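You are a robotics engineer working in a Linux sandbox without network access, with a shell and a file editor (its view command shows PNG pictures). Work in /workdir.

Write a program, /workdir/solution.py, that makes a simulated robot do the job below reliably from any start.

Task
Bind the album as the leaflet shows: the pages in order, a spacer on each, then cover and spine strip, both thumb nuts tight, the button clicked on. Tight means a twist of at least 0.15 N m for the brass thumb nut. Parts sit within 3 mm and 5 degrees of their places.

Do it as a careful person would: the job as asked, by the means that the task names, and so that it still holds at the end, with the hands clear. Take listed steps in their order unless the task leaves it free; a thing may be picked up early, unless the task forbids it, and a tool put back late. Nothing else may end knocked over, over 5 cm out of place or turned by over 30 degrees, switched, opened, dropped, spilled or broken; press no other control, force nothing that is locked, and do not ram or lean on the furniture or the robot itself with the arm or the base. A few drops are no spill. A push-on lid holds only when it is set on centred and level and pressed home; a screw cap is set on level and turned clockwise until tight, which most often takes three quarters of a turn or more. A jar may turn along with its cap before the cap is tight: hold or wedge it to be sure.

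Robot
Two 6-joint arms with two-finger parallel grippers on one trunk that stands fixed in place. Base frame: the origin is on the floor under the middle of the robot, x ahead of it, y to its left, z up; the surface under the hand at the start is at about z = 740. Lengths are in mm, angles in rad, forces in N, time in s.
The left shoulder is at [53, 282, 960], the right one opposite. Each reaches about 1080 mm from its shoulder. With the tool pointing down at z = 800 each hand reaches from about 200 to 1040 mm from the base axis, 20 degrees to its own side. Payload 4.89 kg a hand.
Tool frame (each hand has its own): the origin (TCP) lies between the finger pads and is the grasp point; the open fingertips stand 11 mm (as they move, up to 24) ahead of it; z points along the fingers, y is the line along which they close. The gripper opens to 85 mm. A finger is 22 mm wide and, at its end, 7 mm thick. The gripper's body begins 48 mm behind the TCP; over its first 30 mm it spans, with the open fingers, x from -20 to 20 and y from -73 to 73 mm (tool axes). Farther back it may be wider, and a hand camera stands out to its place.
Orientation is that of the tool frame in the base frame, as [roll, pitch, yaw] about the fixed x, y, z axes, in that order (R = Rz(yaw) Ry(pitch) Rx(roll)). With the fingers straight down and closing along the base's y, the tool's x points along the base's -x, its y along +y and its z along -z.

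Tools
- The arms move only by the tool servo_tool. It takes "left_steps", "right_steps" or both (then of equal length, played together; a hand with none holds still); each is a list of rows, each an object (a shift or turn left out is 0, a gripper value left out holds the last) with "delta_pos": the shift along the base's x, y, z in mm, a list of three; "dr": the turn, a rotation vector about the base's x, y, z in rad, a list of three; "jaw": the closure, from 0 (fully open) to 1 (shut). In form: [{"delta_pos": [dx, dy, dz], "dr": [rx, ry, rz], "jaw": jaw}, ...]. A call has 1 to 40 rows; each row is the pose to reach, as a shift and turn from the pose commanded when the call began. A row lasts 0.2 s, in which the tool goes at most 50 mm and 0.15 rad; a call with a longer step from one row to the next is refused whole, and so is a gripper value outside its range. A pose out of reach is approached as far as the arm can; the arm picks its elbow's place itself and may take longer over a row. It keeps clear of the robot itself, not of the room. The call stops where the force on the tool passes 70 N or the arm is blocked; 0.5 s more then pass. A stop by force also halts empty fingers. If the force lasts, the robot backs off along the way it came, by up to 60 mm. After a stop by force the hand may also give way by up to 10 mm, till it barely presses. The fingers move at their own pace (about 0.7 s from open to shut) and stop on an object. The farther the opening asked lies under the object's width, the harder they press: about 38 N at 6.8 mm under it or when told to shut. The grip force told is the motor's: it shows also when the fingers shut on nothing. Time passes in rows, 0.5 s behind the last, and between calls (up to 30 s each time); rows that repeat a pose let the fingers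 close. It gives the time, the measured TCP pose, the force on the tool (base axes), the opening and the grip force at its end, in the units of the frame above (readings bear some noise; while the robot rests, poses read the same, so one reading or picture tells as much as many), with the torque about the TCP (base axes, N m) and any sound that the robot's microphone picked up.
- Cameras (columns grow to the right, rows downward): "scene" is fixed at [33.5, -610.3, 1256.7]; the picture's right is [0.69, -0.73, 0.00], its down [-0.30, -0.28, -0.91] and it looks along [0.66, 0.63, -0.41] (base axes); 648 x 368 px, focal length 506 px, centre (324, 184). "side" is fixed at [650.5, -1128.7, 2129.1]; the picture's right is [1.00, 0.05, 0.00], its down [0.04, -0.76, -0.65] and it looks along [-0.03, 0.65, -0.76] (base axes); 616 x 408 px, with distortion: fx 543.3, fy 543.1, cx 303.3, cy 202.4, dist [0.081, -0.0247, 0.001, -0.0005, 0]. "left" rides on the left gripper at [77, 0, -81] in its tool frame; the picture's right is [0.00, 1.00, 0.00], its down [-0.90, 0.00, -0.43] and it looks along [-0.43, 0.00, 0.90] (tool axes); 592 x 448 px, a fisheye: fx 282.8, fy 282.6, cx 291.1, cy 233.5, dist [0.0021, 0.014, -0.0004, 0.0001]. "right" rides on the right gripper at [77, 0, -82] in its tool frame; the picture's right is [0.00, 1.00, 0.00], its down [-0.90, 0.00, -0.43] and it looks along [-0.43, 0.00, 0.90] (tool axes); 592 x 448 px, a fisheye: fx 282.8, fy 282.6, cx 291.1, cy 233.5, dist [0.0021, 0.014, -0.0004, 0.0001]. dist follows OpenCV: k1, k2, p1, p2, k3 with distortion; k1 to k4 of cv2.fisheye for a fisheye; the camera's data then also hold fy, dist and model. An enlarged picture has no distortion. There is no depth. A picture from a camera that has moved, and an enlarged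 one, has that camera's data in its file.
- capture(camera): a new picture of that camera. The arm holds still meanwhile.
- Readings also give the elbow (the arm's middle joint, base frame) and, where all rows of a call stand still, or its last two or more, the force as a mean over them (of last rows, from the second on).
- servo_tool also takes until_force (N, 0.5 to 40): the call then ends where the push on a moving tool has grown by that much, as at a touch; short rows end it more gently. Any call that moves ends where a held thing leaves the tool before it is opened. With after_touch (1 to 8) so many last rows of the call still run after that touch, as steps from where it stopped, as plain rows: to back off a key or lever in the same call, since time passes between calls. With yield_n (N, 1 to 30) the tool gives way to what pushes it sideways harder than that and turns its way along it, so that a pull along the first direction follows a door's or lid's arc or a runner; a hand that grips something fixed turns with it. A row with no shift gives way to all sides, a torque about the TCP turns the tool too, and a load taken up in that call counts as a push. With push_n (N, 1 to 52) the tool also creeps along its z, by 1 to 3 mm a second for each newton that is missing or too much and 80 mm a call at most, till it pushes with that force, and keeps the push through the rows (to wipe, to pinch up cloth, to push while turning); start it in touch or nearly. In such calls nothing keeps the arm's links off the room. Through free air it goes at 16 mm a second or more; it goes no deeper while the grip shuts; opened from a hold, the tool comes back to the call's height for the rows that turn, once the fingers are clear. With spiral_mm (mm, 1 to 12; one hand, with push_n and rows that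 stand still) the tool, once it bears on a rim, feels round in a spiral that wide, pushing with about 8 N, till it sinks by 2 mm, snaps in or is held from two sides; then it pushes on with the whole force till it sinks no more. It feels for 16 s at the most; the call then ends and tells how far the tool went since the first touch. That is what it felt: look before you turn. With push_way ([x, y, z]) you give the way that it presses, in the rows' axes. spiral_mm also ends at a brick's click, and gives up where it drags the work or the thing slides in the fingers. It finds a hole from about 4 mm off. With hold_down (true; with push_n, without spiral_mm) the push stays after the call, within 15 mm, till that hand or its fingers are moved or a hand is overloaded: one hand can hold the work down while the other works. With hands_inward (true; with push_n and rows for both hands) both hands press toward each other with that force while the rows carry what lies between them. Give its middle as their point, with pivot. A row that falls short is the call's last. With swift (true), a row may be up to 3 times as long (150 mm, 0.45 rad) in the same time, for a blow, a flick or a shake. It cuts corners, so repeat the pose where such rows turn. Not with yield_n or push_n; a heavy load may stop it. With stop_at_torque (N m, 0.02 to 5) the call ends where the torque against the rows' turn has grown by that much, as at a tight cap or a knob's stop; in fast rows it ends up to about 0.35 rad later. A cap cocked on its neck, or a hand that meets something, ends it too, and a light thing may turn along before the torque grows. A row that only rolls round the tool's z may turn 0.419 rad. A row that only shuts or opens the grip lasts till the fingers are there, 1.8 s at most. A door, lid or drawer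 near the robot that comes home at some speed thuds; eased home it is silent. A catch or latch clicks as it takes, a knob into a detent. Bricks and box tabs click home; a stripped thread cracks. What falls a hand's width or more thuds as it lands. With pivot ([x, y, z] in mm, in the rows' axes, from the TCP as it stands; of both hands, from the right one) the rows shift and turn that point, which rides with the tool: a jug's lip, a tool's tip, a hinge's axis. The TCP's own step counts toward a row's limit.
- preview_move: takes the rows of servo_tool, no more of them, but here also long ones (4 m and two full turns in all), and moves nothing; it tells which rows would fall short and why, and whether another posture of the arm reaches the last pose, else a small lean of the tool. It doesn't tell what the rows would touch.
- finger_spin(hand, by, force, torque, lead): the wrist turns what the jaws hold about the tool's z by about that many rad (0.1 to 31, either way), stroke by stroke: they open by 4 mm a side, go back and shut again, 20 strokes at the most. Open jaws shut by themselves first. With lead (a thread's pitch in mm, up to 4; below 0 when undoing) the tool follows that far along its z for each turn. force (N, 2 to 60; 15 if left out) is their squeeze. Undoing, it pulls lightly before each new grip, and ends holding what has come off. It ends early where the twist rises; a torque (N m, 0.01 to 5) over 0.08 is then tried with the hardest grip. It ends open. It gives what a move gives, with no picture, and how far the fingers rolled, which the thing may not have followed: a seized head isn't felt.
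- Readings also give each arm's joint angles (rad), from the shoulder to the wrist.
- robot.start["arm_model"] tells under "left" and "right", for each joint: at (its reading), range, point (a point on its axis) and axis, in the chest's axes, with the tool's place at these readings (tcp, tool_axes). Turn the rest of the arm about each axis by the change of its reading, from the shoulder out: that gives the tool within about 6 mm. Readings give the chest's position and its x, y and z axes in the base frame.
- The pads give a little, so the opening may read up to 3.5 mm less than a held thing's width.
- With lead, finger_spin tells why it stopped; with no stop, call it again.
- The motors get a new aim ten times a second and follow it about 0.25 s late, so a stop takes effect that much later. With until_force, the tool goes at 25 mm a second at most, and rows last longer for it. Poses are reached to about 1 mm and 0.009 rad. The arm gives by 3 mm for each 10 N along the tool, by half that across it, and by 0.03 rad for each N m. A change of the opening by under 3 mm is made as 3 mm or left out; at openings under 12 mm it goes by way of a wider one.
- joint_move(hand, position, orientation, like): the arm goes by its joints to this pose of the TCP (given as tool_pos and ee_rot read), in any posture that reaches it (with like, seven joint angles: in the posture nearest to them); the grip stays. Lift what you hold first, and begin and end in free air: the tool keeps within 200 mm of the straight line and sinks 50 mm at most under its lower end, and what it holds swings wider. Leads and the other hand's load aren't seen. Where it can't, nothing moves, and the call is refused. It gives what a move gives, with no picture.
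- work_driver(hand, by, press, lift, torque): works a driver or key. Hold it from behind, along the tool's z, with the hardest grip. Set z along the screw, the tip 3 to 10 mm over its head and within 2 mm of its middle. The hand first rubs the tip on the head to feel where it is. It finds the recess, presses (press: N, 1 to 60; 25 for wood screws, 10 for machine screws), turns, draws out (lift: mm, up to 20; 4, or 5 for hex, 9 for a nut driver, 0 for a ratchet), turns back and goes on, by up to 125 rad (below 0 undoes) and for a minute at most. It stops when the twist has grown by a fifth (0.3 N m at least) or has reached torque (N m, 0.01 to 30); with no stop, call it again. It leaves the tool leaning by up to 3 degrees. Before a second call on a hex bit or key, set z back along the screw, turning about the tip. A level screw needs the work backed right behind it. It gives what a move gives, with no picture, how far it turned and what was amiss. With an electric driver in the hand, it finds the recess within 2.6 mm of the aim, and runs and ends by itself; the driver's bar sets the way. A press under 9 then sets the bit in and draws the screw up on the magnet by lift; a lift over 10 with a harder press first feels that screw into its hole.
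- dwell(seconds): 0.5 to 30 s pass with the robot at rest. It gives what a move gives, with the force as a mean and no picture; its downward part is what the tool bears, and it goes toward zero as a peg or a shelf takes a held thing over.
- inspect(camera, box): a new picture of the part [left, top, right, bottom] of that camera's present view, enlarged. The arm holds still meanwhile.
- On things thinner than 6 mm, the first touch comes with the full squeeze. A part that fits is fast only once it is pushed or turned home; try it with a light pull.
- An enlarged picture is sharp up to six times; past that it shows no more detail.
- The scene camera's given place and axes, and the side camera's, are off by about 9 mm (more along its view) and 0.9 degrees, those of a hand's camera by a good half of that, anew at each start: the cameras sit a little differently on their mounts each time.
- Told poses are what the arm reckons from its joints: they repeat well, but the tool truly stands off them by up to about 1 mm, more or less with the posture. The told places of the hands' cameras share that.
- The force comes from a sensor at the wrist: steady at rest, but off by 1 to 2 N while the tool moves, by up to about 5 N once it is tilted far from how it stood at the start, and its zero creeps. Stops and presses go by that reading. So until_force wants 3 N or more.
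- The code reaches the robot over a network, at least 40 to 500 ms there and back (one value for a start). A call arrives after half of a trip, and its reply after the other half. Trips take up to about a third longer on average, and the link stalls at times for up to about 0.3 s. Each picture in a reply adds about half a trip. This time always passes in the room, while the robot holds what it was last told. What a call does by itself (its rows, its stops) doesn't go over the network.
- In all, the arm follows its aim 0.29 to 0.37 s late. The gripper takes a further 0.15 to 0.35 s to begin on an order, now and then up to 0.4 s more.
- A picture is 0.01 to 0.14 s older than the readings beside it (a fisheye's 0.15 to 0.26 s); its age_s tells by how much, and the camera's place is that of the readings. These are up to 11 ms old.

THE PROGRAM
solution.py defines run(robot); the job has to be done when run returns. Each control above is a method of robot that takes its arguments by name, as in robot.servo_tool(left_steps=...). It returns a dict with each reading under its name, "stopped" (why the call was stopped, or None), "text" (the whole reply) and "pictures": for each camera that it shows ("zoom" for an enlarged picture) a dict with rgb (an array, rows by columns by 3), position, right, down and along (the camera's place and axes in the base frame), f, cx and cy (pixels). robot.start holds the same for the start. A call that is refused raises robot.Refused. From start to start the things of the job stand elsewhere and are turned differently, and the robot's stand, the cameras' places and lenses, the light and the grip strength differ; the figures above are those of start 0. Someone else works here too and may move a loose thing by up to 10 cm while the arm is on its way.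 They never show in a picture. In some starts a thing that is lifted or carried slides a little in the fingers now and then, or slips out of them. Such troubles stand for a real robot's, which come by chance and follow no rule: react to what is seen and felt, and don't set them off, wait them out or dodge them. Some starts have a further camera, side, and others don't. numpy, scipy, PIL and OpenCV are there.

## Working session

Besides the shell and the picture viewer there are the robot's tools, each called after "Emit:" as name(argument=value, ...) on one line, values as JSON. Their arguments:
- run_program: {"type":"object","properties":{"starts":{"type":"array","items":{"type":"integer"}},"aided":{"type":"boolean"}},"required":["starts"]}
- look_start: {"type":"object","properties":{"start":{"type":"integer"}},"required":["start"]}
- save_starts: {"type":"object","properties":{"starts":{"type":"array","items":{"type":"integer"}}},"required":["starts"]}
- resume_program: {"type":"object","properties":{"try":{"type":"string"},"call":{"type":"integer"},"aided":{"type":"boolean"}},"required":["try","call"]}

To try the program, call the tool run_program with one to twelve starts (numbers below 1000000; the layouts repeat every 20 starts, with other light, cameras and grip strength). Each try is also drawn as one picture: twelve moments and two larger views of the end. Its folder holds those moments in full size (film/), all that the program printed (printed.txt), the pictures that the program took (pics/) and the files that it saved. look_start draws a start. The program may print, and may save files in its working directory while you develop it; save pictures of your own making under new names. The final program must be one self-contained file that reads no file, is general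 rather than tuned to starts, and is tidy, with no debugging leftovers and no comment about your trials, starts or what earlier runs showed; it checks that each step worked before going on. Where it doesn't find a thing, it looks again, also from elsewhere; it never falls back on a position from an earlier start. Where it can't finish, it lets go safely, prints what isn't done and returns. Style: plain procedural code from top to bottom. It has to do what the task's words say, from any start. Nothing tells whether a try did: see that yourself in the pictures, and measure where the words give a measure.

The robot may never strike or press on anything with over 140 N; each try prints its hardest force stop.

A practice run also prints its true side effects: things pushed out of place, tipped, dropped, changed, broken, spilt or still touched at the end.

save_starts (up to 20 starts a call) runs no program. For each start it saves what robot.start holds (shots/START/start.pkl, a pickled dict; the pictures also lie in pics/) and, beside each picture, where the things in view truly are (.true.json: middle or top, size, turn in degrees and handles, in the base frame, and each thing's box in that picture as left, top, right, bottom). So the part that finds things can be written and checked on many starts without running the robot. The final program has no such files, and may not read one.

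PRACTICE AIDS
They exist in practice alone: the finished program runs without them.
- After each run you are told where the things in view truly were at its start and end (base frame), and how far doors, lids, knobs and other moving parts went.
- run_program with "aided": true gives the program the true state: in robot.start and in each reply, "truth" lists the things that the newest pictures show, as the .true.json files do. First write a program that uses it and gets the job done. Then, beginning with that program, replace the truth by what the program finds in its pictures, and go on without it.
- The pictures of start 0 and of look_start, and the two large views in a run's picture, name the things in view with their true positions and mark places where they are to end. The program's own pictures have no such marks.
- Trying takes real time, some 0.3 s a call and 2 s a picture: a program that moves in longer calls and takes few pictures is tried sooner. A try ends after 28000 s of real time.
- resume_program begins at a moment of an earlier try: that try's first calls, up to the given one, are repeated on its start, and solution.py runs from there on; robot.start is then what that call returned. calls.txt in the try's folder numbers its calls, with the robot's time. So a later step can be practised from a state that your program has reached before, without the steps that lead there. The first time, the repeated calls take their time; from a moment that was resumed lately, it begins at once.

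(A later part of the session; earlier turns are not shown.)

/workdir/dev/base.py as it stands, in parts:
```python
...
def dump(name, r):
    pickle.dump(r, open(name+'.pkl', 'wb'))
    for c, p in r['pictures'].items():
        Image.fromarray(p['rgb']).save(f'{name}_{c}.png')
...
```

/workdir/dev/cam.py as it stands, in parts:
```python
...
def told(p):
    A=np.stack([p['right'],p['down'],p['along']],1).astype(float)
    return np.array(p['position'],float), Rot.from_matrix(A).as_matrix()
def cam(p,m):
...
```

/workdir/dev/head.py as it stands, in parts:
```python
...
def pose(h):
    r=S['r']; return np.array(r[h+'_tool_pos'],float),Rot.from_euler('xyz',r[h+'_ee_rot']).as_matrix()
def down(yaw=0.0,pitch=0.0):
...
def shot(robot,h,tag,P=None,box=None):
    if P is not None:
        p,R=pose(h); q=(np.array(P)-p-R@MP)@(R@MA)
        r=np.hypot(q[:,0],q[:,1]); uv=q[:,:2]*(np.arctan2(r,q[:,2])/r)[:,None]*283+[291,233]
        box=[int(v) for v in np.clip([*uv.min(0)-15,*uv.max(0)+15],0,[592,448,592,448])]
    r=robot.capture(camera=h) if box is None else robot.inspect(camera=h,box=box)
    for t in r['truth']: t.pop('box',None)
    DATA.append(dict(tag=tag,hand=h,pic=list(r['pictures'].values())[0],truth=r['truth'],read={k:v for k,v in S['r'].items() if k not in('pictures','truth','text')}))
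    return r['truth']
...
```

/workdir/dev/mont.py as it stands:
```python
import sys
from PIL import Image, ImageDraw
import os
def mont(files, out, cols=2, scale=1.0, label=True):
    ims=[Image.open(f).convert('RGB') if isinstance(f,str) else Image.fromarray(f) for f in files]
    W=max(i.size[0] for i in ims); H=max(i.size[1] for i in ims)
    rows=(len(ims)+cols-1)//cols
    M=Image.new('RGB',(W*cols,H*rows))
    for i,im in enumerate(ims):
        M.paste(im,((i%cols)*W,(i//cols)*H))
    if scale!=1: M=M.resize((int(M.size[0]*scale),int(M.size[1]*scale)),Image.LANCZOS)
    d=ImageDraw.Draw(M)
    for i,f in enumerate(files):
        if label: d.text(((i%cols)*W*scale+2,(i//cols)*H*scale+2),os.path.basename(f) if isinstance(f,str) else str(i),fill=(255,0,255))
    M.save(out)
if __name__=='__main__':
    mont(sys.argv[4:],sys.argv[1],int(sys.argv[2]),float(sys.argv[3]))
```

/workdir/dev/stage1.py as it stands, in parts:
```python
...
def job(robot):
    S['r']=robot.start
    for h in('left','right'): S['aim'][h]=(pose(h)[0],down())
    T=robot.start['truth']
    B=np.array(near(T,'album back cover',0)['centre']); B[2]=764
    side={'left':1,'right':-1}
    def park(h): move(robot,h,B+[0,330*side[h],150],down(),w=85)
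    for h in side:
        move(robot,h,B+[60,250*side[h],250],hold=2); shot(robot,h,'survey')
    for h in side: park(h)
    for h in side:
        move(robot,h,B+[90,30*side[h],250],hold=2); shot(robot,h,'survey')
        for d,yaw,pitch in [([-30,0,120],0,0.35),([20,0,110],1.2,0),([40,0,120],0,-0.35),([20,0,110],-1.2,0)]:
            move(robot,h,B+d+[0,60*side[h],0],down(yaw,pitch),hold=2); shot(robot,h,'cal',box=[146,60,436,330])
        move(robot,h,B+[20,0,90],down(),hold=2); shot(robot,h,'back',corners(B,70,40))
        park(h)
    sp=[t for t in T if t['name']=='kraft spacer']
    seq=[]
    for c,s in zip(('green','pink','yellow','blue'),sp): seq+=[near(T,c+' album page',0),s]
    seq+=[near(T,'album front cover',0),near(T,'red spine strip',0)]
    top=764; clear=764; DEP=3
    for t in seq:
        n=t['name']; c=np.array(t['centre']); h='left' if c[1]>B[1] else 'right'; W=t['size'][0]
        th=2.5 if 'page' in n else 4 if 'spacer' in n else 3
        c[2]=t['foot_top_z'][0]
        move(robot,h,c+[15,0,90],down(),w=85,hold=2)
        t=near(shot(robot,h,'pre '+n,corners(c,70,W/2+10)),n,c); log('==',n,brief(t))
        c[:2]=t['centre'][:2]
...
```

View /tmp/m.png

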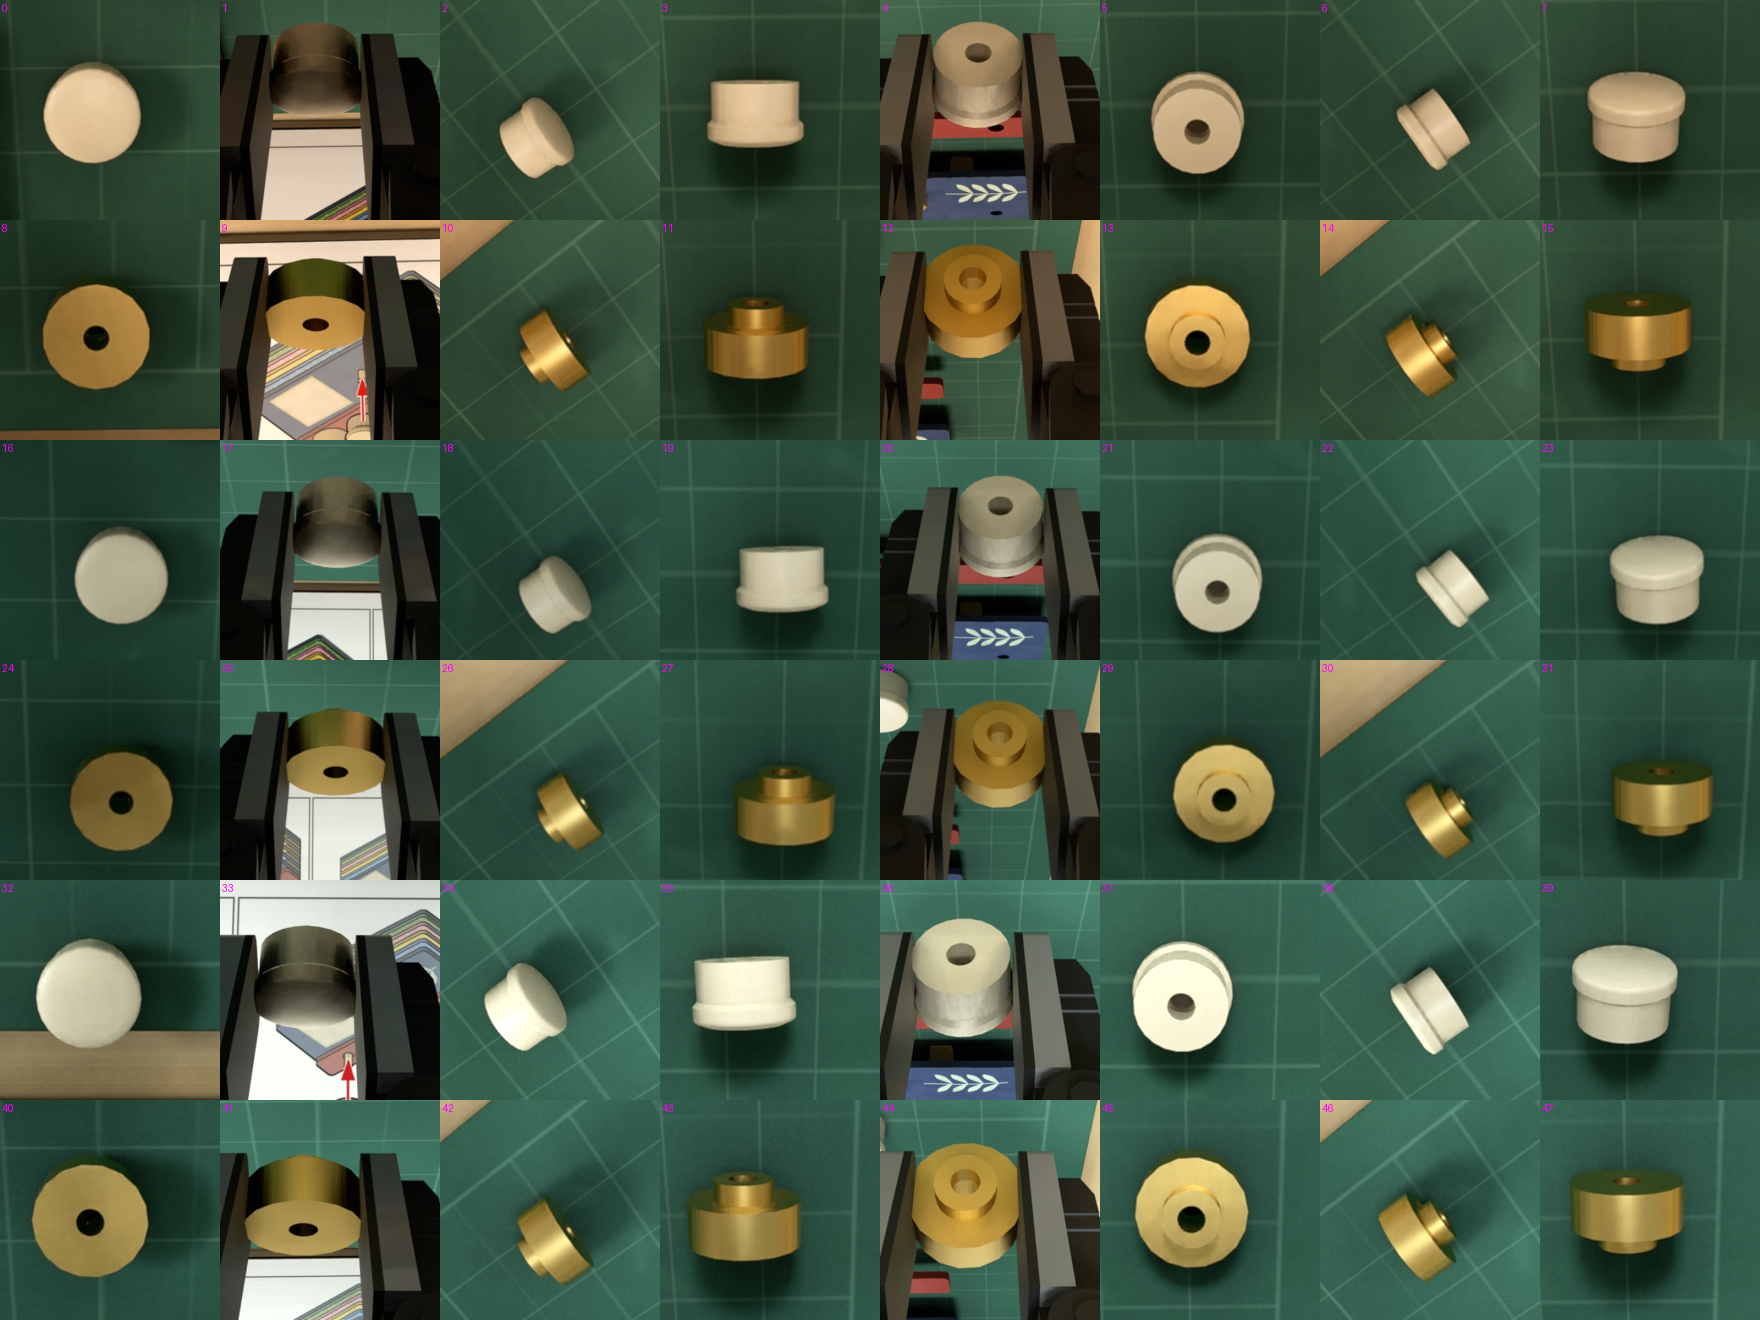

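```bash
mkdir -p /workdir/src && cd /workdir && cat > src/1_head.py <<'E'
"""Binds the album: pages and spacers onto the posts, cover, spine strip, two thumb nuts, button.

Lengths are in mm. A pose is a 4 x 4 matrix. A part's frame has its origin under the part's
middle, z up, and, on the flat parts, x along the length and y toward the spine.
"""
import cv2
import numpy as np
from scipy.optimize import least_squares
from scipy.spatial.transform import Rotation

# The leaflet's steps 2 to 11.
STACK = ["green page", "spacer", "pink page", "spacer", "yellow page", "spacer",
         "blue page", "spacer", "front cover", "spine strip"]

# Flat parts: width, thickness, colour.
FLAT = {"back cover": (54, 3.0, "white"), "front cover": (54, 3.0, "navy"),
        "green page": (54, 2.4, "green"), "pink page": (54, 2.4, "pink"),
        "yellow page": (54, 2.4, "yellow"), "blue page": (54, 2.4, "blue"),
        "spacer": (16, 4.0, "kraft"), "spine strip": (16, 3.0, "red")}
LENGTH, HOLE_X, HOLE_INSET, HOLE_RADIUS, PHOTO_HEIGHT = 120, 40, 8, 3.1, 4.0

# Round parts: cylinders as (radius, bottom, top), heights at which the bore opens, colour.
ROUND = {"nut": ([(5.5, 0, 4), (11.4, 4, 13)], [0, 13], "brass"),
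         "button": ([(9.0, 0, 9.4), (10.4, 9.4, 12.2)], [0], "white")}
ROUND_HEIGHT, BORE_RADIUS = 13.0, 2.7

# The tips of the posts on the back cover and of the stud on the front cover.
POSTS = np.array([[-40.0, 19, 43], [40, 19, 43]])
STUD = np.array([0.0, -8, 10])
THREAD_PITCH = 0.8

# Colours: ranges of hue (degrees), saturation, and brightness relative to the mat.
COLOURS = {"mat": ((132, 180), (0.22, 1), (0, 1.9)), "green": ((75, 118), (0.25, 1), (0.7, 9)),
           "pink": ((-55, 2), (0.07, 0.42), (1.2, 9)), "red": ((-12, 12), (0.5, 1), (0.4, 9)),
           "yellow": ((44, 62), (0.35, 1), (1, 9)), "kraft": ((26, 43), (0.35, 1), (0.8, 9)),
           "blue": ((185, 222), (0.22, 1), (1.5, 9)), "navy": ((210, 240), (0.25, 1), (0.2, 1.7)),
           "brass": ((32, 68), (0.3, 1), (0.5, 9)), "white": ((-180, 360), (-1, 0.27), (1.3, 9))}

MAT_HEIGHT = 749.0      # first guess; measured once the cameras are calibrated
MAT_BLUE = 0.81         # the mat's blue over its green under neutral light
REST_HEIGHT = 10.0      # the flat parts wait this far above the mat
JIG_HEIGHT = 12.0       # and the back cover this far
SIDE = {"left": 1, "right": -1}
UP = np.array([0.0, 0, 1])

state = {}


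class Unfinished(Exception):
    """The job cannot be taken any further."""


# ---------------------------------------------------------------- poses

def make_pose(position=(0, 0, 0), axes=np.eye(3)):
    pose = np.eye(4)
    pose[:3, :3], pose[:3, 3] = axes, position
    return pose


def turn(order, *angles):
    return Rotation.from_euler(order, angles).as_matrix().reshape(3, 3)


def apply(pose, points):
    return np.asarray(points, float) @ pose[:3, :3].T + pose[:3, 3]


def shifted(pose, shift):
    return make_pose(pose[:3, 3] + shift, pose[:3, :3])


def nudged(pose, step):
    """The pose after a shift (step[:3]) and a turn (step[3:]) in its own axes."""
    return pose @ make_pose(step[:3], Rotation.from_rotvec(step[3:]).as_matrix())


def yaw_of(pose):
    return np.arctan2(-pose[0, 1], pose[1, 1])


def tilt_of(pose):
    return np.arccos(np.clip(pose[2, 2], -1, 1))


def wrapped(angle):
    return (angle + np.pi) % (2 * np.pi) - np.pi


def unit(vectors):
    return vectors / np.maximum(np.linalg.norm(vectors, axis=-1, keepdims=True), 1e-9)


def lattice(xs, ys, zs):
    return np.stack(np.meshgrid(xs, ys, zs, indexing="ij"), -1).reshape(-1, 3).astype(float)


def downward(yaw=0.0, pitch=0.0):
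    """Tool axes with the fingers down; a positive pitch raises the camera's side."""
    return turn("ZY", yaw, pitch) @ np.diag([-1.0, 1, -1])


E
cat > src/3_vision.py <<'E'
# ---------------------------------------------------------------- pictures

def told_camera(picture):
    axes = np.stack([picture["right"], picture["down"], picture["along"]], 1)
    return make_pose(picture["position"], Rotation.from_matrix(axes).as_matrix())


def make_view(hand, picture):
    """A hand camera's picture with the poses of the tool and of the calibrated camera."""
    arm = state[hand]
    tool = told_camera(picture) @ np.linalg.inv(arm["told mount"])
    tool[:3, 3] = reading(hand, "tool_pos")
    return dict(picture, hand=hand, tool=tool, camera=tool @ arm["mount"])


def project(view, points):
    """Pixels (as array indices: column, row) at which points of the base frame are seen."""
    x, y, z = np.moveaxis((points - view["camera"][:3, 3]) @ view["camera"][:3, :3], -1, 0)
    if view.get("model") == "fisheye":
        radius = np.hypot(x, y) + 1e-9
        angle = np.minimum(np.arctan2(radius, z), 1.5)
        scale = angle * np.polyval([*view["dist"][::-1], 1], angle ** 2) / radius
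    else:
        scale = 1 / np.maximum(z, 1)
    return np.stack([view["cx"] - 0.5 + view["f"] * x * scale,
                     view["cy"] - 0.5 + view.get("fy", view["f"]) * y * scale], -1)


def sample(image, pixels):
    grid = np.atleast_2d(pixels[..., 0]), np.atleast_2d(pixels[..., 1])
    values = cv2.remap(image, *(np.float32(g) for g in grid), cv2.INTER_LINEAR)
    return values.reshape(pixels.shape[:-1] + image.shape[2:])


def plane(centre, half_x, half_y, cell):
    """A level grid of points about the centre; rows run along x, columns along y."""
    xs, ys = np.arange(-half_x, half_x + 1e-6, cell), np.arange(-half_y, half_y + 1e-6, cell)
    return (lattice(xs, ys, [0]) + centre).reshape(len(xs), len(ys), 3)


def photograph(robot, hand, points=None):
    """The hand camera's whole view, or an enlarged one that takes in the points."""
    if points is None:
        return make_view(hand, robot.capture(camera=hand)["pictures"][hand])
    lens = dict(state[hand]["lens"], camera=tool_pose(hand) @ state[hand]["mount"])
    pixels, size = project(lens, points), np.array(lens["rgb"].shape[1::-1])
    low = np.clip(pixels.min(0) - 4, 0, size - 40)
    high = np.clip(pixels.max(0) + 4, low + 40, size)
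    box = [int(v) for v in (*low, *high)]
    return make_view(hand, robot.inspect(camera=hand, box=box)["pictures"]["zoom"])


def mat_colour(rgb):
    hue, saturation, value = cv2.split(cv2.cvtColor(np.float32(rgb), cv2.COLOR_RGB2HSV))
    green = (hue > 110) & (hue < 190) & (saturation > 0.2) & (value > 30)
    return np.median(rgb[green], 0) if green.mean() > 0.01 else np.array([50.0, 90, 73])


def colour_map(view, colour):
    """How well each pixel has that colour, from 0 to 1."""
    def within(values, limits, margin):
        return np.clip(1 + np.minimum(values - limits[0], limits[1] - values) / margin, 0, 1)

    if "hsv" not in view:
        rgb = cv2.GaussianBlur(np.float32(view["rgb"]), (0, 0), 0.8)
        hue, saturation, value = cv2.split(cv2.cvtColor(rgb * state[view["hand"]]["balance"], cv2.COLOR_RGB2HSV))
        view["hsv"] = (hue + 80) % 360 - 80, saturation, value / mat_colour(rgb[::4, ::4])[1]
        view["glare"] = np.float32(rgb[..., :2].min(2) > 246)
    if colour not in view:
        match = np.prod([within(*each) for each in zip(view["hsv"], COLOURS[colour], (10, 0.06, 0.3))], 0)
        glare = {"white": 0.8, "pink": 0.6, "brass": 0.8, "kraft": 0.6}.get(colour, 0)
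        view[colour] = np.float32(np.maximum(match, glare * view["glare"]))
    return view[colour]


def edge_strength(view, pixels, normals):
    """The colour's change across the normals at the pixels, in multiples of the picture's grain."""
    if "slopes" not in view:
        rgb = cv2.GaussianBlur(np.float32(view["rgb"]), (0, 0), 1.0)
        slopes = [cv2.Sobel(rgb, -1, 1, 0) / 8, cv2.Sobel(rgb, -1, 0, 1) / 8]
        grain = max(0.6, np.median(np.linalg.norm(slopes[0][::4, ::4], axis=2)))
        view["slopes"] = [np.float32(slope / grain) for slope in slopes]
    across = sum(sample(view["slopes"][k], pixels) * normals[..., k, None] for k in (0, 1))
    return np.linalg.norm(across, axis=-1)


# ---------------------------------------------------------------- what the parts look like

def circle(centre, radius, count):
    """Points on a level circle, and the ways outward from them."""
    angles = (np.arange(count) + 0.5) * 2 * np.pi / count
    outward = np.stack([np.cos(angles), np.sin(angles), np.zeros(count)], 1)
    return np.asarray(centre) + radius * outward, outward


def rectangle(half_x, half_y, height, corner=3):
    """Points on a level rectangle's sides, and the ways outward from them."""
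    ends = lattice([-half_x, half_x], np.linspace(corner - half_y, half_y - corner, 14), [height])
    sides = lattice(np.linspace(corner - half_x, half_x - corner, 36), [-half_y, half_y], [height])
    return np.vstack([ends, sides]), np.vstack([np.sign(ends) * [1, 0, 0], np.sign(sides) * [0, 1, 0]])


def holes_of(name):
    width, thickness, _ = FLAT[name]
    return lattice([-HOLE_X, HOLE_X], [width / 2 - HOLE_INSET], [thickness])


def flat_edges(name, eye):
    width, thickness, _ = FLAT[name]
    points, outward = rectangle(LENGTH / 2, width / 2, thickness)
    if name != "back cover":
        for hole in holes_of(name):
            rim, away = circle(hole, HOLE_RADIUS, 36)
            points, outward = np.vstack([points, rim]), np.vstack([outward, -away])
    # An edge whose side wall shows beside it can't be told from the wall's lower edge.
    wall = thickness * np.sum((eye - points) * outward, 1) / max(eye[2] - thickness, 1)
    return points[wall < 0.3], np.cross(UP, outward[wall < 0.3])


def round_edges(cylinders, bores, eye):
    points, tangents = [], []
    across = unit(np.cross(UP, eye))
    for radius, bottom, top in cylinders:
        for height in {bottom, top}:
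            rim, outward = circle(UP * height, radius, int(20 + 2.5 * radius))
            points.append(rim)
            tangents.append(np.cross(UP, outward))
        for height in np.arange(bottom + 0.7, top - 0.5, 0.8):
            points.append([UP * height + across * radius, UP * height - across * radius])
            tangents.append([UP, UP])
    for height in bores:
        rim, outward = circle(UP * height, BORE_RADIUS, 32)
        points.append(rim)
        tangents.append(np.cross(UP, outward))
    points, tangents = np.vstack(points), np.vstack(tangents)
    sight = points[:, None] + unit(eye - points)[:, None] * np.geomspace(0.1, 25, 30)[:, None]
    hidden = np.zeros(len(points), bool)
    for radius, bottom, top in cylinders:
        inside = np.hypot(sight[..., 0], sight[..., 1]) < radius
        hidden |= (inside & (sight[..., 2] > bottom) & (sight[..., 2] < top)).any(1)
    return points[~hidden], tangents[~hidden]


def edges_of(name, eye):
    """Points and tangents of the edges that are seen from the eye, all in the part's frame."""
    if name in FLAT:
        return flat_edges(name, eye)
    if name in ROUND:
        return round_edges(*ROUND[name][:2], eye)
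    points, tangents = [], []
    for tip in POSTS:
        rim, along = round_edges([(2.5, -8, -1), (1.55, 0, 0)], [], eye - tip)
        outline = (rim[:, 2] > -7.5) & ((rim[:, 2] != -1) | (rim[:, :2] @ (eye - tip)[:2] < 0))
        points.append(rim[outline] + tip)
        tangents.append(along[outline])
    return np.vstack(points), np.vstack(tangents)


def patches_of(name):
    """Colour patches in the part's frame: points, colour, and the weight that they count with."""
    if name in ROUND:
        disc = np.vstack([circle(UP * 10, radius, 4 * radius)[0] for radius in (4, 6, 8)])
        around, colour = circle(UP * 10, 17, 48)[0], ROUND[name][2]
        return [(disc, colour, 0.8), (around, "mat", 0.2), (around, colour, -0.4)]
    width, top, colour = FLAT[name]
    spine = lattice(np.arange(-56, 57, 4), width / 2 - np.array([3, 8, 13]), [top])
    around = rectangle(LENGTH / 2 + 12, width / 2 + 11, top)[0]
    if name == "back cover":
        face = lattice(np.arange(-56, 57, 8), np.arange(-24, 25, 6), [top])
        jig = lattice([-66, -64, 64, 66], np.arange(-30, 31, 4), [top])
        return [(face, colour, 0.55), (jig, "kraft", 0.25), (around, "mat", 0.2)]
    holes = np.vstack([circle(hole, 1, 4)[0] for hole in holes_of(name)])
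    patches = [(rectangle(LENGTH / 2 - 1.7, width / 2 - 1.7, top)[0], colour, 0.35),
               (rectangle(LENGTH / 2 + 2.5, width / 2 + 2.5, top)[0], colour, -0.3),
               (around, "mat", 0.2), (holes, colour, -0.1)]
    if "page" in name:
        photo = lattice(np.arange(-30, 31, 4), [-20, -18, 4, 6], [top + PHOTO_HEIGHT])
        return patches + [(spine, colour, 0.3), (photo, "white", 0.15)]
    if name == "front cover":
        label = lattice(np.arange(30, 55, 4), np.arange(-20, 5, 4), [top])
        return patches + [(spine, colour, 0.3), (label, "white", 0.15)]
    return patches + [(spine, colour, 0.45)]


# ---------------------------------------------------------------- finding and measuring

def detect(view, name, grid, count=4):
    """The likeliest level poses of the part on a grid of points, by colour, each with its score."""
    cell, radius = grid[1, 0, 0] - grid[0, 0, 0], 20 if name in ROUND else 84
    patches = patches_of(name)
    pixels = project(view, grid + UP * patches[0][0][0, 2])
    maps = {colour: sample(colour_map(view, colour), pixels) for _, colour, _ in patches}
    middle = int(radius / cell)
    yaws = [0.0] if name in ROUND else np.radians(np.arange(-90, 270 if FLAT[name][0] > 20 else 90, 5))
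    scores = []
    for yaw in yaws:
        kernels = {colour: np.zeros((2 * middle + 1,) * 2, np.float32) for colour in maps}
        for points, colour, weight in patches:
            cells = np.rint(points @ turn("z", yaw).T / cell).astype(int) + middle
            np.add.at(kernels[colour], (cells[:, 0], cells[:, 1]), weight / len(points))
        scores.append(sum(cv2.filter2D(maps[c], -1, kernels[c], borderType=cv2.BORDER_CONSTANT) for c in maps))
    best, which = np.max(scores, 0), np.argmax(scores, 0)
    found = []
    while len(found) < count and best.max() > 0.35:
        at = np.unravel_index(best.argmax(), best.shape)
        pose = make_pose(grid[at], turn("z", yaws[which[at]]))
        found.append((best[at], pose))
        local = np.abs(apply(np.linalg.inv(pose), grid))
        best[(local[..., 0] < 0.8 * radius) & (local[..., 1] < 16)] = 0
    return found


def search(views, name, pose, spread, seed=0):
    """The pose near the given one whose colour patches match best, by a narrowing random search."""
    random = np.random.default_rng(seed)
    mean, scatter = np.zeros(6), np.diag(np.square(spread))
    patches = patches_of(name)
    for _ in range(12):
        steps = random.multivariate_normal(mean, scatter, 400)
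        turns = Rotation.from_rotvec(steps[:, 3:]).as_matrix().transpose(0, 2, 1)
        score = -0.003 * np.sum(np.square(steps / spread), 1)
        for points, colour, weight in patches:
            placed = apply(pose, points @ turns + steps[:, None, :3])
            for view in views if colour != "mat" else []:
                score += weight * sample(colour_map(view, colour), project(view, placed)).mean(1)
        best = steps[np.argsort(-score)[:40]]
        mean, scatter = best.mean(0), 0.8 * np.cov(best.T) + 0.2 * scatter
    return nudged(pose, mean)


def seen_edges(view, name, pose):
    """The part's edge points in view, their pixels, their normals there, and pixels per mm."""
    points, tangents = edges_of(name, apply(np.linalg.inv(pose), view["camera"][:3, 3]))
    pixels = project(view, apply(pose, points))
    along = unit(project(view, apply(pose, points + 0.1 * tangents)) - pixels)
    depth = apply(np.linalg.inv(view["camera"]) @ pose, points)[:, 2]
    return points, pixels, along[:, ::-1] * [1, -1], view["f"] / np.maximum(depth, 1)


def refine(views, name, pose, spread, spans=(2.0, 1.2, 0.7, 0.5)):
    """Fits the part's edges to those in the views. Gives the pose and the share of edges found."""
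    start, step, offsets = pose, np.zeros(6), np.linspace(-1, 1, 33)
    for span in spans:
        matches = []
        for view in views:
            points, pixels, normals, scale = seen_edges(view, name, pose)
            reach = normals * (span * scale)[:, None]
            strength = edge_strength(view, pixels[:, None] + offsets[:, None] * reach[:, None], normals[:, None])
            peaks = (strength[:, 1:-1] >= strength[:, :-2]) & (strength[:, 1:-1] > strength[:, 2:])
            strength = strength[:, 1:-1] * peaks
            best = np.argmax(np.sqrt(strength) * (1 - 0.5 * offsets[1:-1] ** 2), 1)
            trust = np.clip(strength[np.arange(len(best)), best] / 2.5 - 1, 0, 1)
            matches.append((view, points, pixels + offsets[best + 1, None] * reach, normals / scale[:, None], trust))

        def misfit(trial):
            placed = nudged(start, trial)
            return np.concatenate([np.sum((project(v, apply(placed, p)) - edge) * n, 1) for v, p, edge, n, _ in matches])

        trust = np.concatenate([match[4] for match in matches])
        slopes = np.stack([(misfit(step + 1e-4 * axis) - misfit(step)) / 1e-4 for axis in np.eye(6)], 1)
        prior = np.diag(np.square(0.3 / np.asarray(spread)))
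        for tolerance in span * np.array([1, 0.5, 0.25, 0.25]):
            errors = misfit(step)
            weighted = slopes.T * trust / (1 + np.square(errors / tolerance))
            step = step - np.linalg.solve(weighted @ slopes + prior, weighted @ errors + prior @ step)
        pose = nudged(start, step)
    return pose, np.mean(trust * (np.abs(misfit(step)) < 0.3))


def measure_flat(views, name, pose, spread, enough):
    """A flat part's pose, from a guess that is good to about the spread, with the share of edges found."""
    best = refine(views, name, pose, spread)
    for seed in range(3):
        if best[1] >= enough:
            break
        other = refine(views, name, search(views, name, pose, np.array(spread), seed), spread)
        best = max(best, other, key=lambda fit: fit[1])
    return best


def measure_round(views, name, guesses, shifts, spread):
    """Tries each guess of a round part's pose at each of the shifts, then fits the best ones."""
    trials = []
    for pose in guesses:
        score = 0
        for view in views:
            points, _, normals, _ = seen_edges(view, name, pose)
            strength = edge_strength(view, project(view, apply(pose, points) + shifts[:, None]), normals)
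            score = score + np.sum(strength / (strength + 8), 1) / np.sqrt(len(points))
        trials.append((score.max(), shifted(pose, shifts[score.argmax()])))
    fits = []
    for _, pose in sorted(trials, key=lambda trial: -trial[0])[:5]:
        pose, support = refine(views, name, pose, spread, (1.0, 0.7, 0.5))
        strength = np.concatenate([edge_strength(view, *seen_edges(view, name, pose)[1:3]) for view in views])
        fits.append((np.sum(strength / (strength + 8)) / np.sqrt(len(strength)), pose, support))
    return max(fits, key=lambda fit: fit[0])[1:]


def resting_poses(name, place):
    """The ways in which a round part can lie with its middle over that place."""
    lean, height = (np.pi / 2, 11.3) if name == "nut" else (1.39, 10.0)
    ways = [(np.eye(3), 6.5), (turn("y", np.pi), 6.5)]
    ways += [(turn("ZY", yaw, lean), height) for yaw in np.radians(np.arange(0, 360, 12))]
    return [make_pose(place + UP * height - axes[:, 2] * ROUND_HEIGHT / 2, axes) for axes, height in ways]


def solve_mount(views, centre, mount):
    """The camera's pose on the tool that makes the sight lines to matched details meet."""
    grid = plane(centre, 110, 130, 0.35)
    finder = cv2.SIFT_create(1500, contrastThreshold=0.02)
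    details = []
    for view in views:
        image = sample(cv2.cvtColor(view["rgb"], cv2.COLOR_RGB2GRAY), project(view, grid))
        keys, looks = finder.detectAndCompute(image, cv2.erode(np.uint8(image > 0), np.ones((15, 15))))
        if len(keys) < 20:
            return None
        places = grid[0, 0] + 0.35 * np.array([[key.pt[1], key.pt[0], 0] for key in keys])
        details.append((places, looks, unit(apply(np.linalg.inv(view["camera"]), places))))
    tools, rays = [], []
    for i, (places, looks, sights) in enumerate(details):
        for j, (other_places, other_looks, other_sights) in enumerate(details[:i]):
            for first, second in cv2.BFMatcher().knnMatch(looks, other_looks, 2):
                a, b = first.queryIdx, first.trainIdx
                if first.distance < 0.7 * second.distance and np.linalg.norm(places[a] - other_places[b]) < 40:
                    tools.append([views[i]["tool"], views[j]["tool"]])
                    rays.append([sights[a], other_sights[b]])
    tools, rays = np.array(tools), np.array(rays)
    if len(rays) < 60:
        return None

    def gaps(trial):
        cameras = tools @ nudged(mount, trial)
        ways = np.einsum("nkij,nkj->nki", cameras[..., :3, :3], rays)
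        return np.sum((cameras[:, 0, :3, 3] - cameras[:, 1, :3, 3]) * unit(np.cross(ways[:, 0], ways[:, 1])), 1)

    step = np.zeros(6)
    for tolerance in (3, 0.4, 0.1):
        step = least_squares(gaps, step, loss="cauchy", f_scale=tolerance, x_scale=[1] * 3 + [0.005] * 3).x
    sound = np.median(np.abs(gaps(step))) < 0.35 and np.linalg.norm(step[:3]) < 25
    return nudged(mount, step) if sound else None


E
cat > dev/off.py <<'E'
"""Offline harness for the stage-1 data (data.pkl)."""
import sys, pickle, time, os, glob
import numpy as np, cv2
sys.path.insert(0,'/workdir/dev')
from mont import mont
np.set_printoptions(precision=2,suppress=True,linewidth=200)
for f in sorted(glob.glob('/workdir/src/*.py')): exec(compile(open(f).read(),f,'exec'))
if 'reading' not in globals():
    def reading(h,k): return state['reply'][h+'_'+k]
    def tool_pose(h): return make_pose(reading(h,'tool_pos'),turn('xyz',*reading(h,'ee_rot')))
def init(s):
    d=pickle.load(open(f'/workdir/shots/{s}/start.pkl','rb')); state['reply']=d
    for h in SIDE:
        p=d['pictures'][h]; m=np.linalg.inv(tool_pose(h))@told_camera(p); c=mat_colour(p['rgb']); w=MAT_BLUE*c[1]/c[2]
        state[h]={'told mount':m,'mount':m,'lens':p,'balance':np.float32([1/w,1,w])}
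    return d
def V(d):
    state['reply']=d['read']; return make_view(d['hand'],d['pic'])
def load(run,s):
    init(s); D=pickle.load(open(f'/workdir/runs/{run}_start{s}/data.pkl','rb'))
    cf=f'/workdir/dev/mount{s}.pkl'
    if not os.path.exists(cf):
        B=np.array([t for t in D[2]['truth'] if 'back' in t['name']][0]['centre']); B[2]=763
        pickle.dump({h:solve_mount([V(d) for d in D if d['tag']=='cal' and d['hand']==h],B+[15,70*SIDE[h],0],state[h]['mount']) for h in SIDE},open(cf,'wb'))
    for h,m in pickle.load(open(cf,'rb')).items(): state[h]['mount']=m
    return D
def short(n):
    for k in list(FLAT)+list(ROUND):
        if all(w in n.split() for w in k.split()): return k
def draw(view,name,pose,im=None,crop=False):
    im=view['rgb'].copy() if im is None else im
    px=seen_edges(view,name,pose)[1]
    for u in px: cv2.circle(im,tuple(np.rint(np.clip(u,-1e4,1e4)*8).astype(int)),6,(255,0,255),-1,cv2.LINE_AA,3)
    if crop:
        c=(px.min(0)+px.max(0))/2; r=(px.max(0)-px.min(0)).max()*0.7
        im=cv2.resize(cv2.getRectSubPix(im,(int(2*r),int(2*r)),tuple(map(float,c))),(crop,crop),interpolation=cv2.INTER_AREA)
    return im
def fmt(P): return f"{P[:3,3]} {np.degrees(Rotation.from_matrix(P[:3,:3]).as_euler('xyz'))}"
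E
cat > /tmp/a.py <<'E'
exec(open('/workdir/dev/off.py').read())
for run,s in (('005',0),('007',9),('007',11),('007',2)):
    t0=time.time(); D=load(run,s); print('start',s,round(time.time()-t0,1))
    for h in SIDE: print(h,fmt(np.linalg.inv(state[h]['told mount'])@state[h]['mount']))
    for d in D:
        if d['tag']=='back' or (d['tag'][:3]=='pre' and s!=0):
            n='back cover' if d['tag']=='back' else short(d['tag']); v=V(d); t0=time.time()
            c=v['tool'][:3,3]-[15,0,0]; c[2]=759
            t=min([t for t in d['truth'] if short(t['name'])==n],key=lambda t:np.linalg.norm(t['centre']-c))
            T=np.array([*t['centre'][:2],t['foot_top_z'][0]])
            F=detect(v,n,plane(c,100,90,2.0)); F0=min(F,key=lambda f:np.linalg.norm(f[1][:3,3]-c))
            P,sup=measure_flat([v],n,F0[1],[2,2,3,.03,.03,.04],0.8)
            off=(told_camera(d['pic'])@np.linalg.inv(state[d['hand']]['told mount']))[:3,3]-v['tool'][:3,3]
            print(f"  {d['hand'][0]} {n:12}",np.array([f[0] for f in F]),fmt(shifted(P,-T)),round(sup,2),'off',off,round(time.time()-t0,1))
E
python3 /tmp/a.py
```

```text
start 0 0.9
left [-2.1  -2.54 -2.94] [ 0.32  0.03 -0.19]
right [0.5  1.62 5.92] [0.14 0.09 0.11]
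  l back cover   [0.95 0.73 0.64 0.49] [ 0.58 -0.01  0.4 ] [-0.13  0.21 -0.04] 0.99 off [-0.06  0.29  0.35] 0.2
  r back cover   [0.98 0.74 0.68 0.52] [ 0.01  0.46 -0.68] [-0.84 -0.79  0.17] 0.63 off [-0.16  0.02 -0.17] 0.4
start 9 0.7
left [-0.93  2.28 -9.01] [0.1  0.12 0.4 ]
right [ 2.83  3.26 -7.07] [0.29 0.04 1.05]
  l back cover   [0.81 0.61 0.6  0.43] [-0.77 -0.03  1.67] [ 0.35  0.78 -0.17] 0.97 off [-0.29  0.21  0.04] 0.2
  l pink page    [0.96 0.44 0.42] [-0.94  0.02  2.15] [ 0.6   0.53 -0.11] 1.0 off [-0.16 -0.03 -0.03] 0.2
  l yellow page  [0.88 0.44] [-0.79  0.25  2.15] [ 0.35  0.49 -0.13] 0.98 off [-0.15 -0.16 -0.03] 0.2
  l blue page    [0.96 0.51 0.38 0.37] [-0.87  0.22  2.12] [ 0.59  0.35 -0.13] 0.99 off [-0.18 -0.3   0.05] 0.2
  l green page   [0.94 0.49 0.39 0.37] [-0.64 -0.11  2.13] [ 0.44  0.29 -0.17] 0.99 off [-0.37  0.46 -0.24] 0.2
  r back cover   [0.98 0.76 0.67 0.52] [-0.65  0.43  1.73] [ 0.17  0.37 -0.54] 0.99 off [-0.   -0.09 -0.1 ] 0.2
  r front cover  [0.95 0.51 0.5  0.46] [-0.69  0.29  1.47] [ 0.34  0.06 -0.5 ] 1.0 off [-0.1  -0.04 -0.1 ] 0.2
  r spine strip  [0.98 0.36 0.36] [-0.39  0.19  1.94] [ 0.04  0.13 -0.5 ] 1.0 off [-0.27 -0.07 -0.47] 0.1
  r spacer       [0.9  0.85 0.65 0.42] [-0.72  0.45  2.36] [ 0.39  0.91 -0.48] 0.99 off [-0.12 -0.21 -0.22] 0.1
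start 11 0.8
left [ 2.24 -9.26 10.13] [ 0.77 -0.14  0.28]
right [ -1.24   0.06 -19.24] [ 0.64 -0.02 -0.52]
  l back cover   [0.89 0.63 0.6  0.44] [-0.83 -0.01 -0.46] [ 0.57 -0.61 -0.03] 0.99 off [ 0.4   0.28 -0.39] 0.2
  l pink page    [0.95 0.46 0.43 0.37] [ 0.03  0.16 -0.63] [-0.01 -0.01 -0.03] 1.0 off [ 0.31  0.09 -0.38] 0.2
  l yellow page  [0.93 0.48] [ 0.03  0.31 -0.5 ] [ 0.16  0.1  -0.03] 1.0 off [ 0.22 -0.12 -0.27] 0.2
  l blue page    [0.95 0.48 0.38] [-0.23 -0.07 -0.81] [ 0.25  0.03 -0.03] 1.0 off [ 0.49  0.37 -0.3 ] 0.2
  l green page   [0.94 0.46 0.37 0.36] [ 0.11  0.11 -0.83] [ 0.02  0.06 -0.03] 1.0 off [ 0.21 -0.   -0.18] 0.2
  r back cover   [0.98 0.74 0.7  0.49] [-0.98 -0.37 -0.52] [-1.92 -0.83  0.23] 0.55 off [ 0.03 -0.17  0.23] 0.4
  r front cover  [0.96 0.52 0.48 0.45] [-1.15 -0.26  1.86] [0.36 0.02 0.12] 0.99 off [0.13 0.26 0.02] 0.2
  r spine strip  [0.97 0.37 0.35] [-0.85 -0.43  2.52] [0.07 0.59 0.12] 1.0 off [-0.17  0.33  0.12] 0.1
  r spacer       [0.95 0.9  0.66 0.44] [-1.07 -0.19  2.32] [-0.08  0.87  0.14] 1.0 off [0.04 0.06 0.23] 0.1
start 2 0.8
left [-3.85 -2.46  0.07] [ 0.32 -0.41 -0.25]
right [ 2.96 -1.07  5.05] [-0.4   0.62 -0.29]
  l back cover   [0.97 0.72 0.68 0.48] [-0.03  0.31 -0.07] [-0.02  0.37  0.09] 0.99 off [ 0.11 -0.36  0.  ] 0.3
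  l pink page    [0.99 0.42 0.42 0.37] [-0.11  0.04  0.07] [-0.1   0.03  0.07] 1.0 off [-0.08  0.02  0.11] 0.2
  l yellow page  [0.93 0.44 0.39] [-0.    0.21  0.04] [-0.    0.09  0.1 ] 0.99 off [ 0.2  -0.27 -0.  ] 0.2
  l blue page    [0.98 0.47 0.39 0.36] [-0.11 -0.1  -0.13] [0.31 0.27 0.11] 1.0 off [0.22 0.06 0.22] 0.2
  l green page   [0.99 0.49 0.39 0.37] [-0.05  0.1   0.2 ] [0.02 0.   0.1 ] 1.0 off [-0.15 -0.03  0.04] 0.2
  r back cover   [0.98 0.76 0.67 0.51] [0.23 0.3  1.3 ] [0.81 0.22 0.24] 0.99 off [0.2  0.08 0.21] 0.2
  r front cover  [0.96 0.51 0.48 0.46] [0.77 0.4  0.99] [ 0.23 -0.12  0.32] 0.99 off [-0.27  0.16  0.24] 0.2
  r spine strip  [0.98 0.36 0.35] [0.6  0.03 1.71] [0.02 0.43 0.3 ] 1.0 off [-0.17  0.14 -0.07] 0.1
  r spacer       [0.89 0.82 0.6  0.42] [ 0.49 -0.05  1.54] [-0.07  0.53  0.29] 1.0 off [-0.19  0.15 -0.08] 0.1
```

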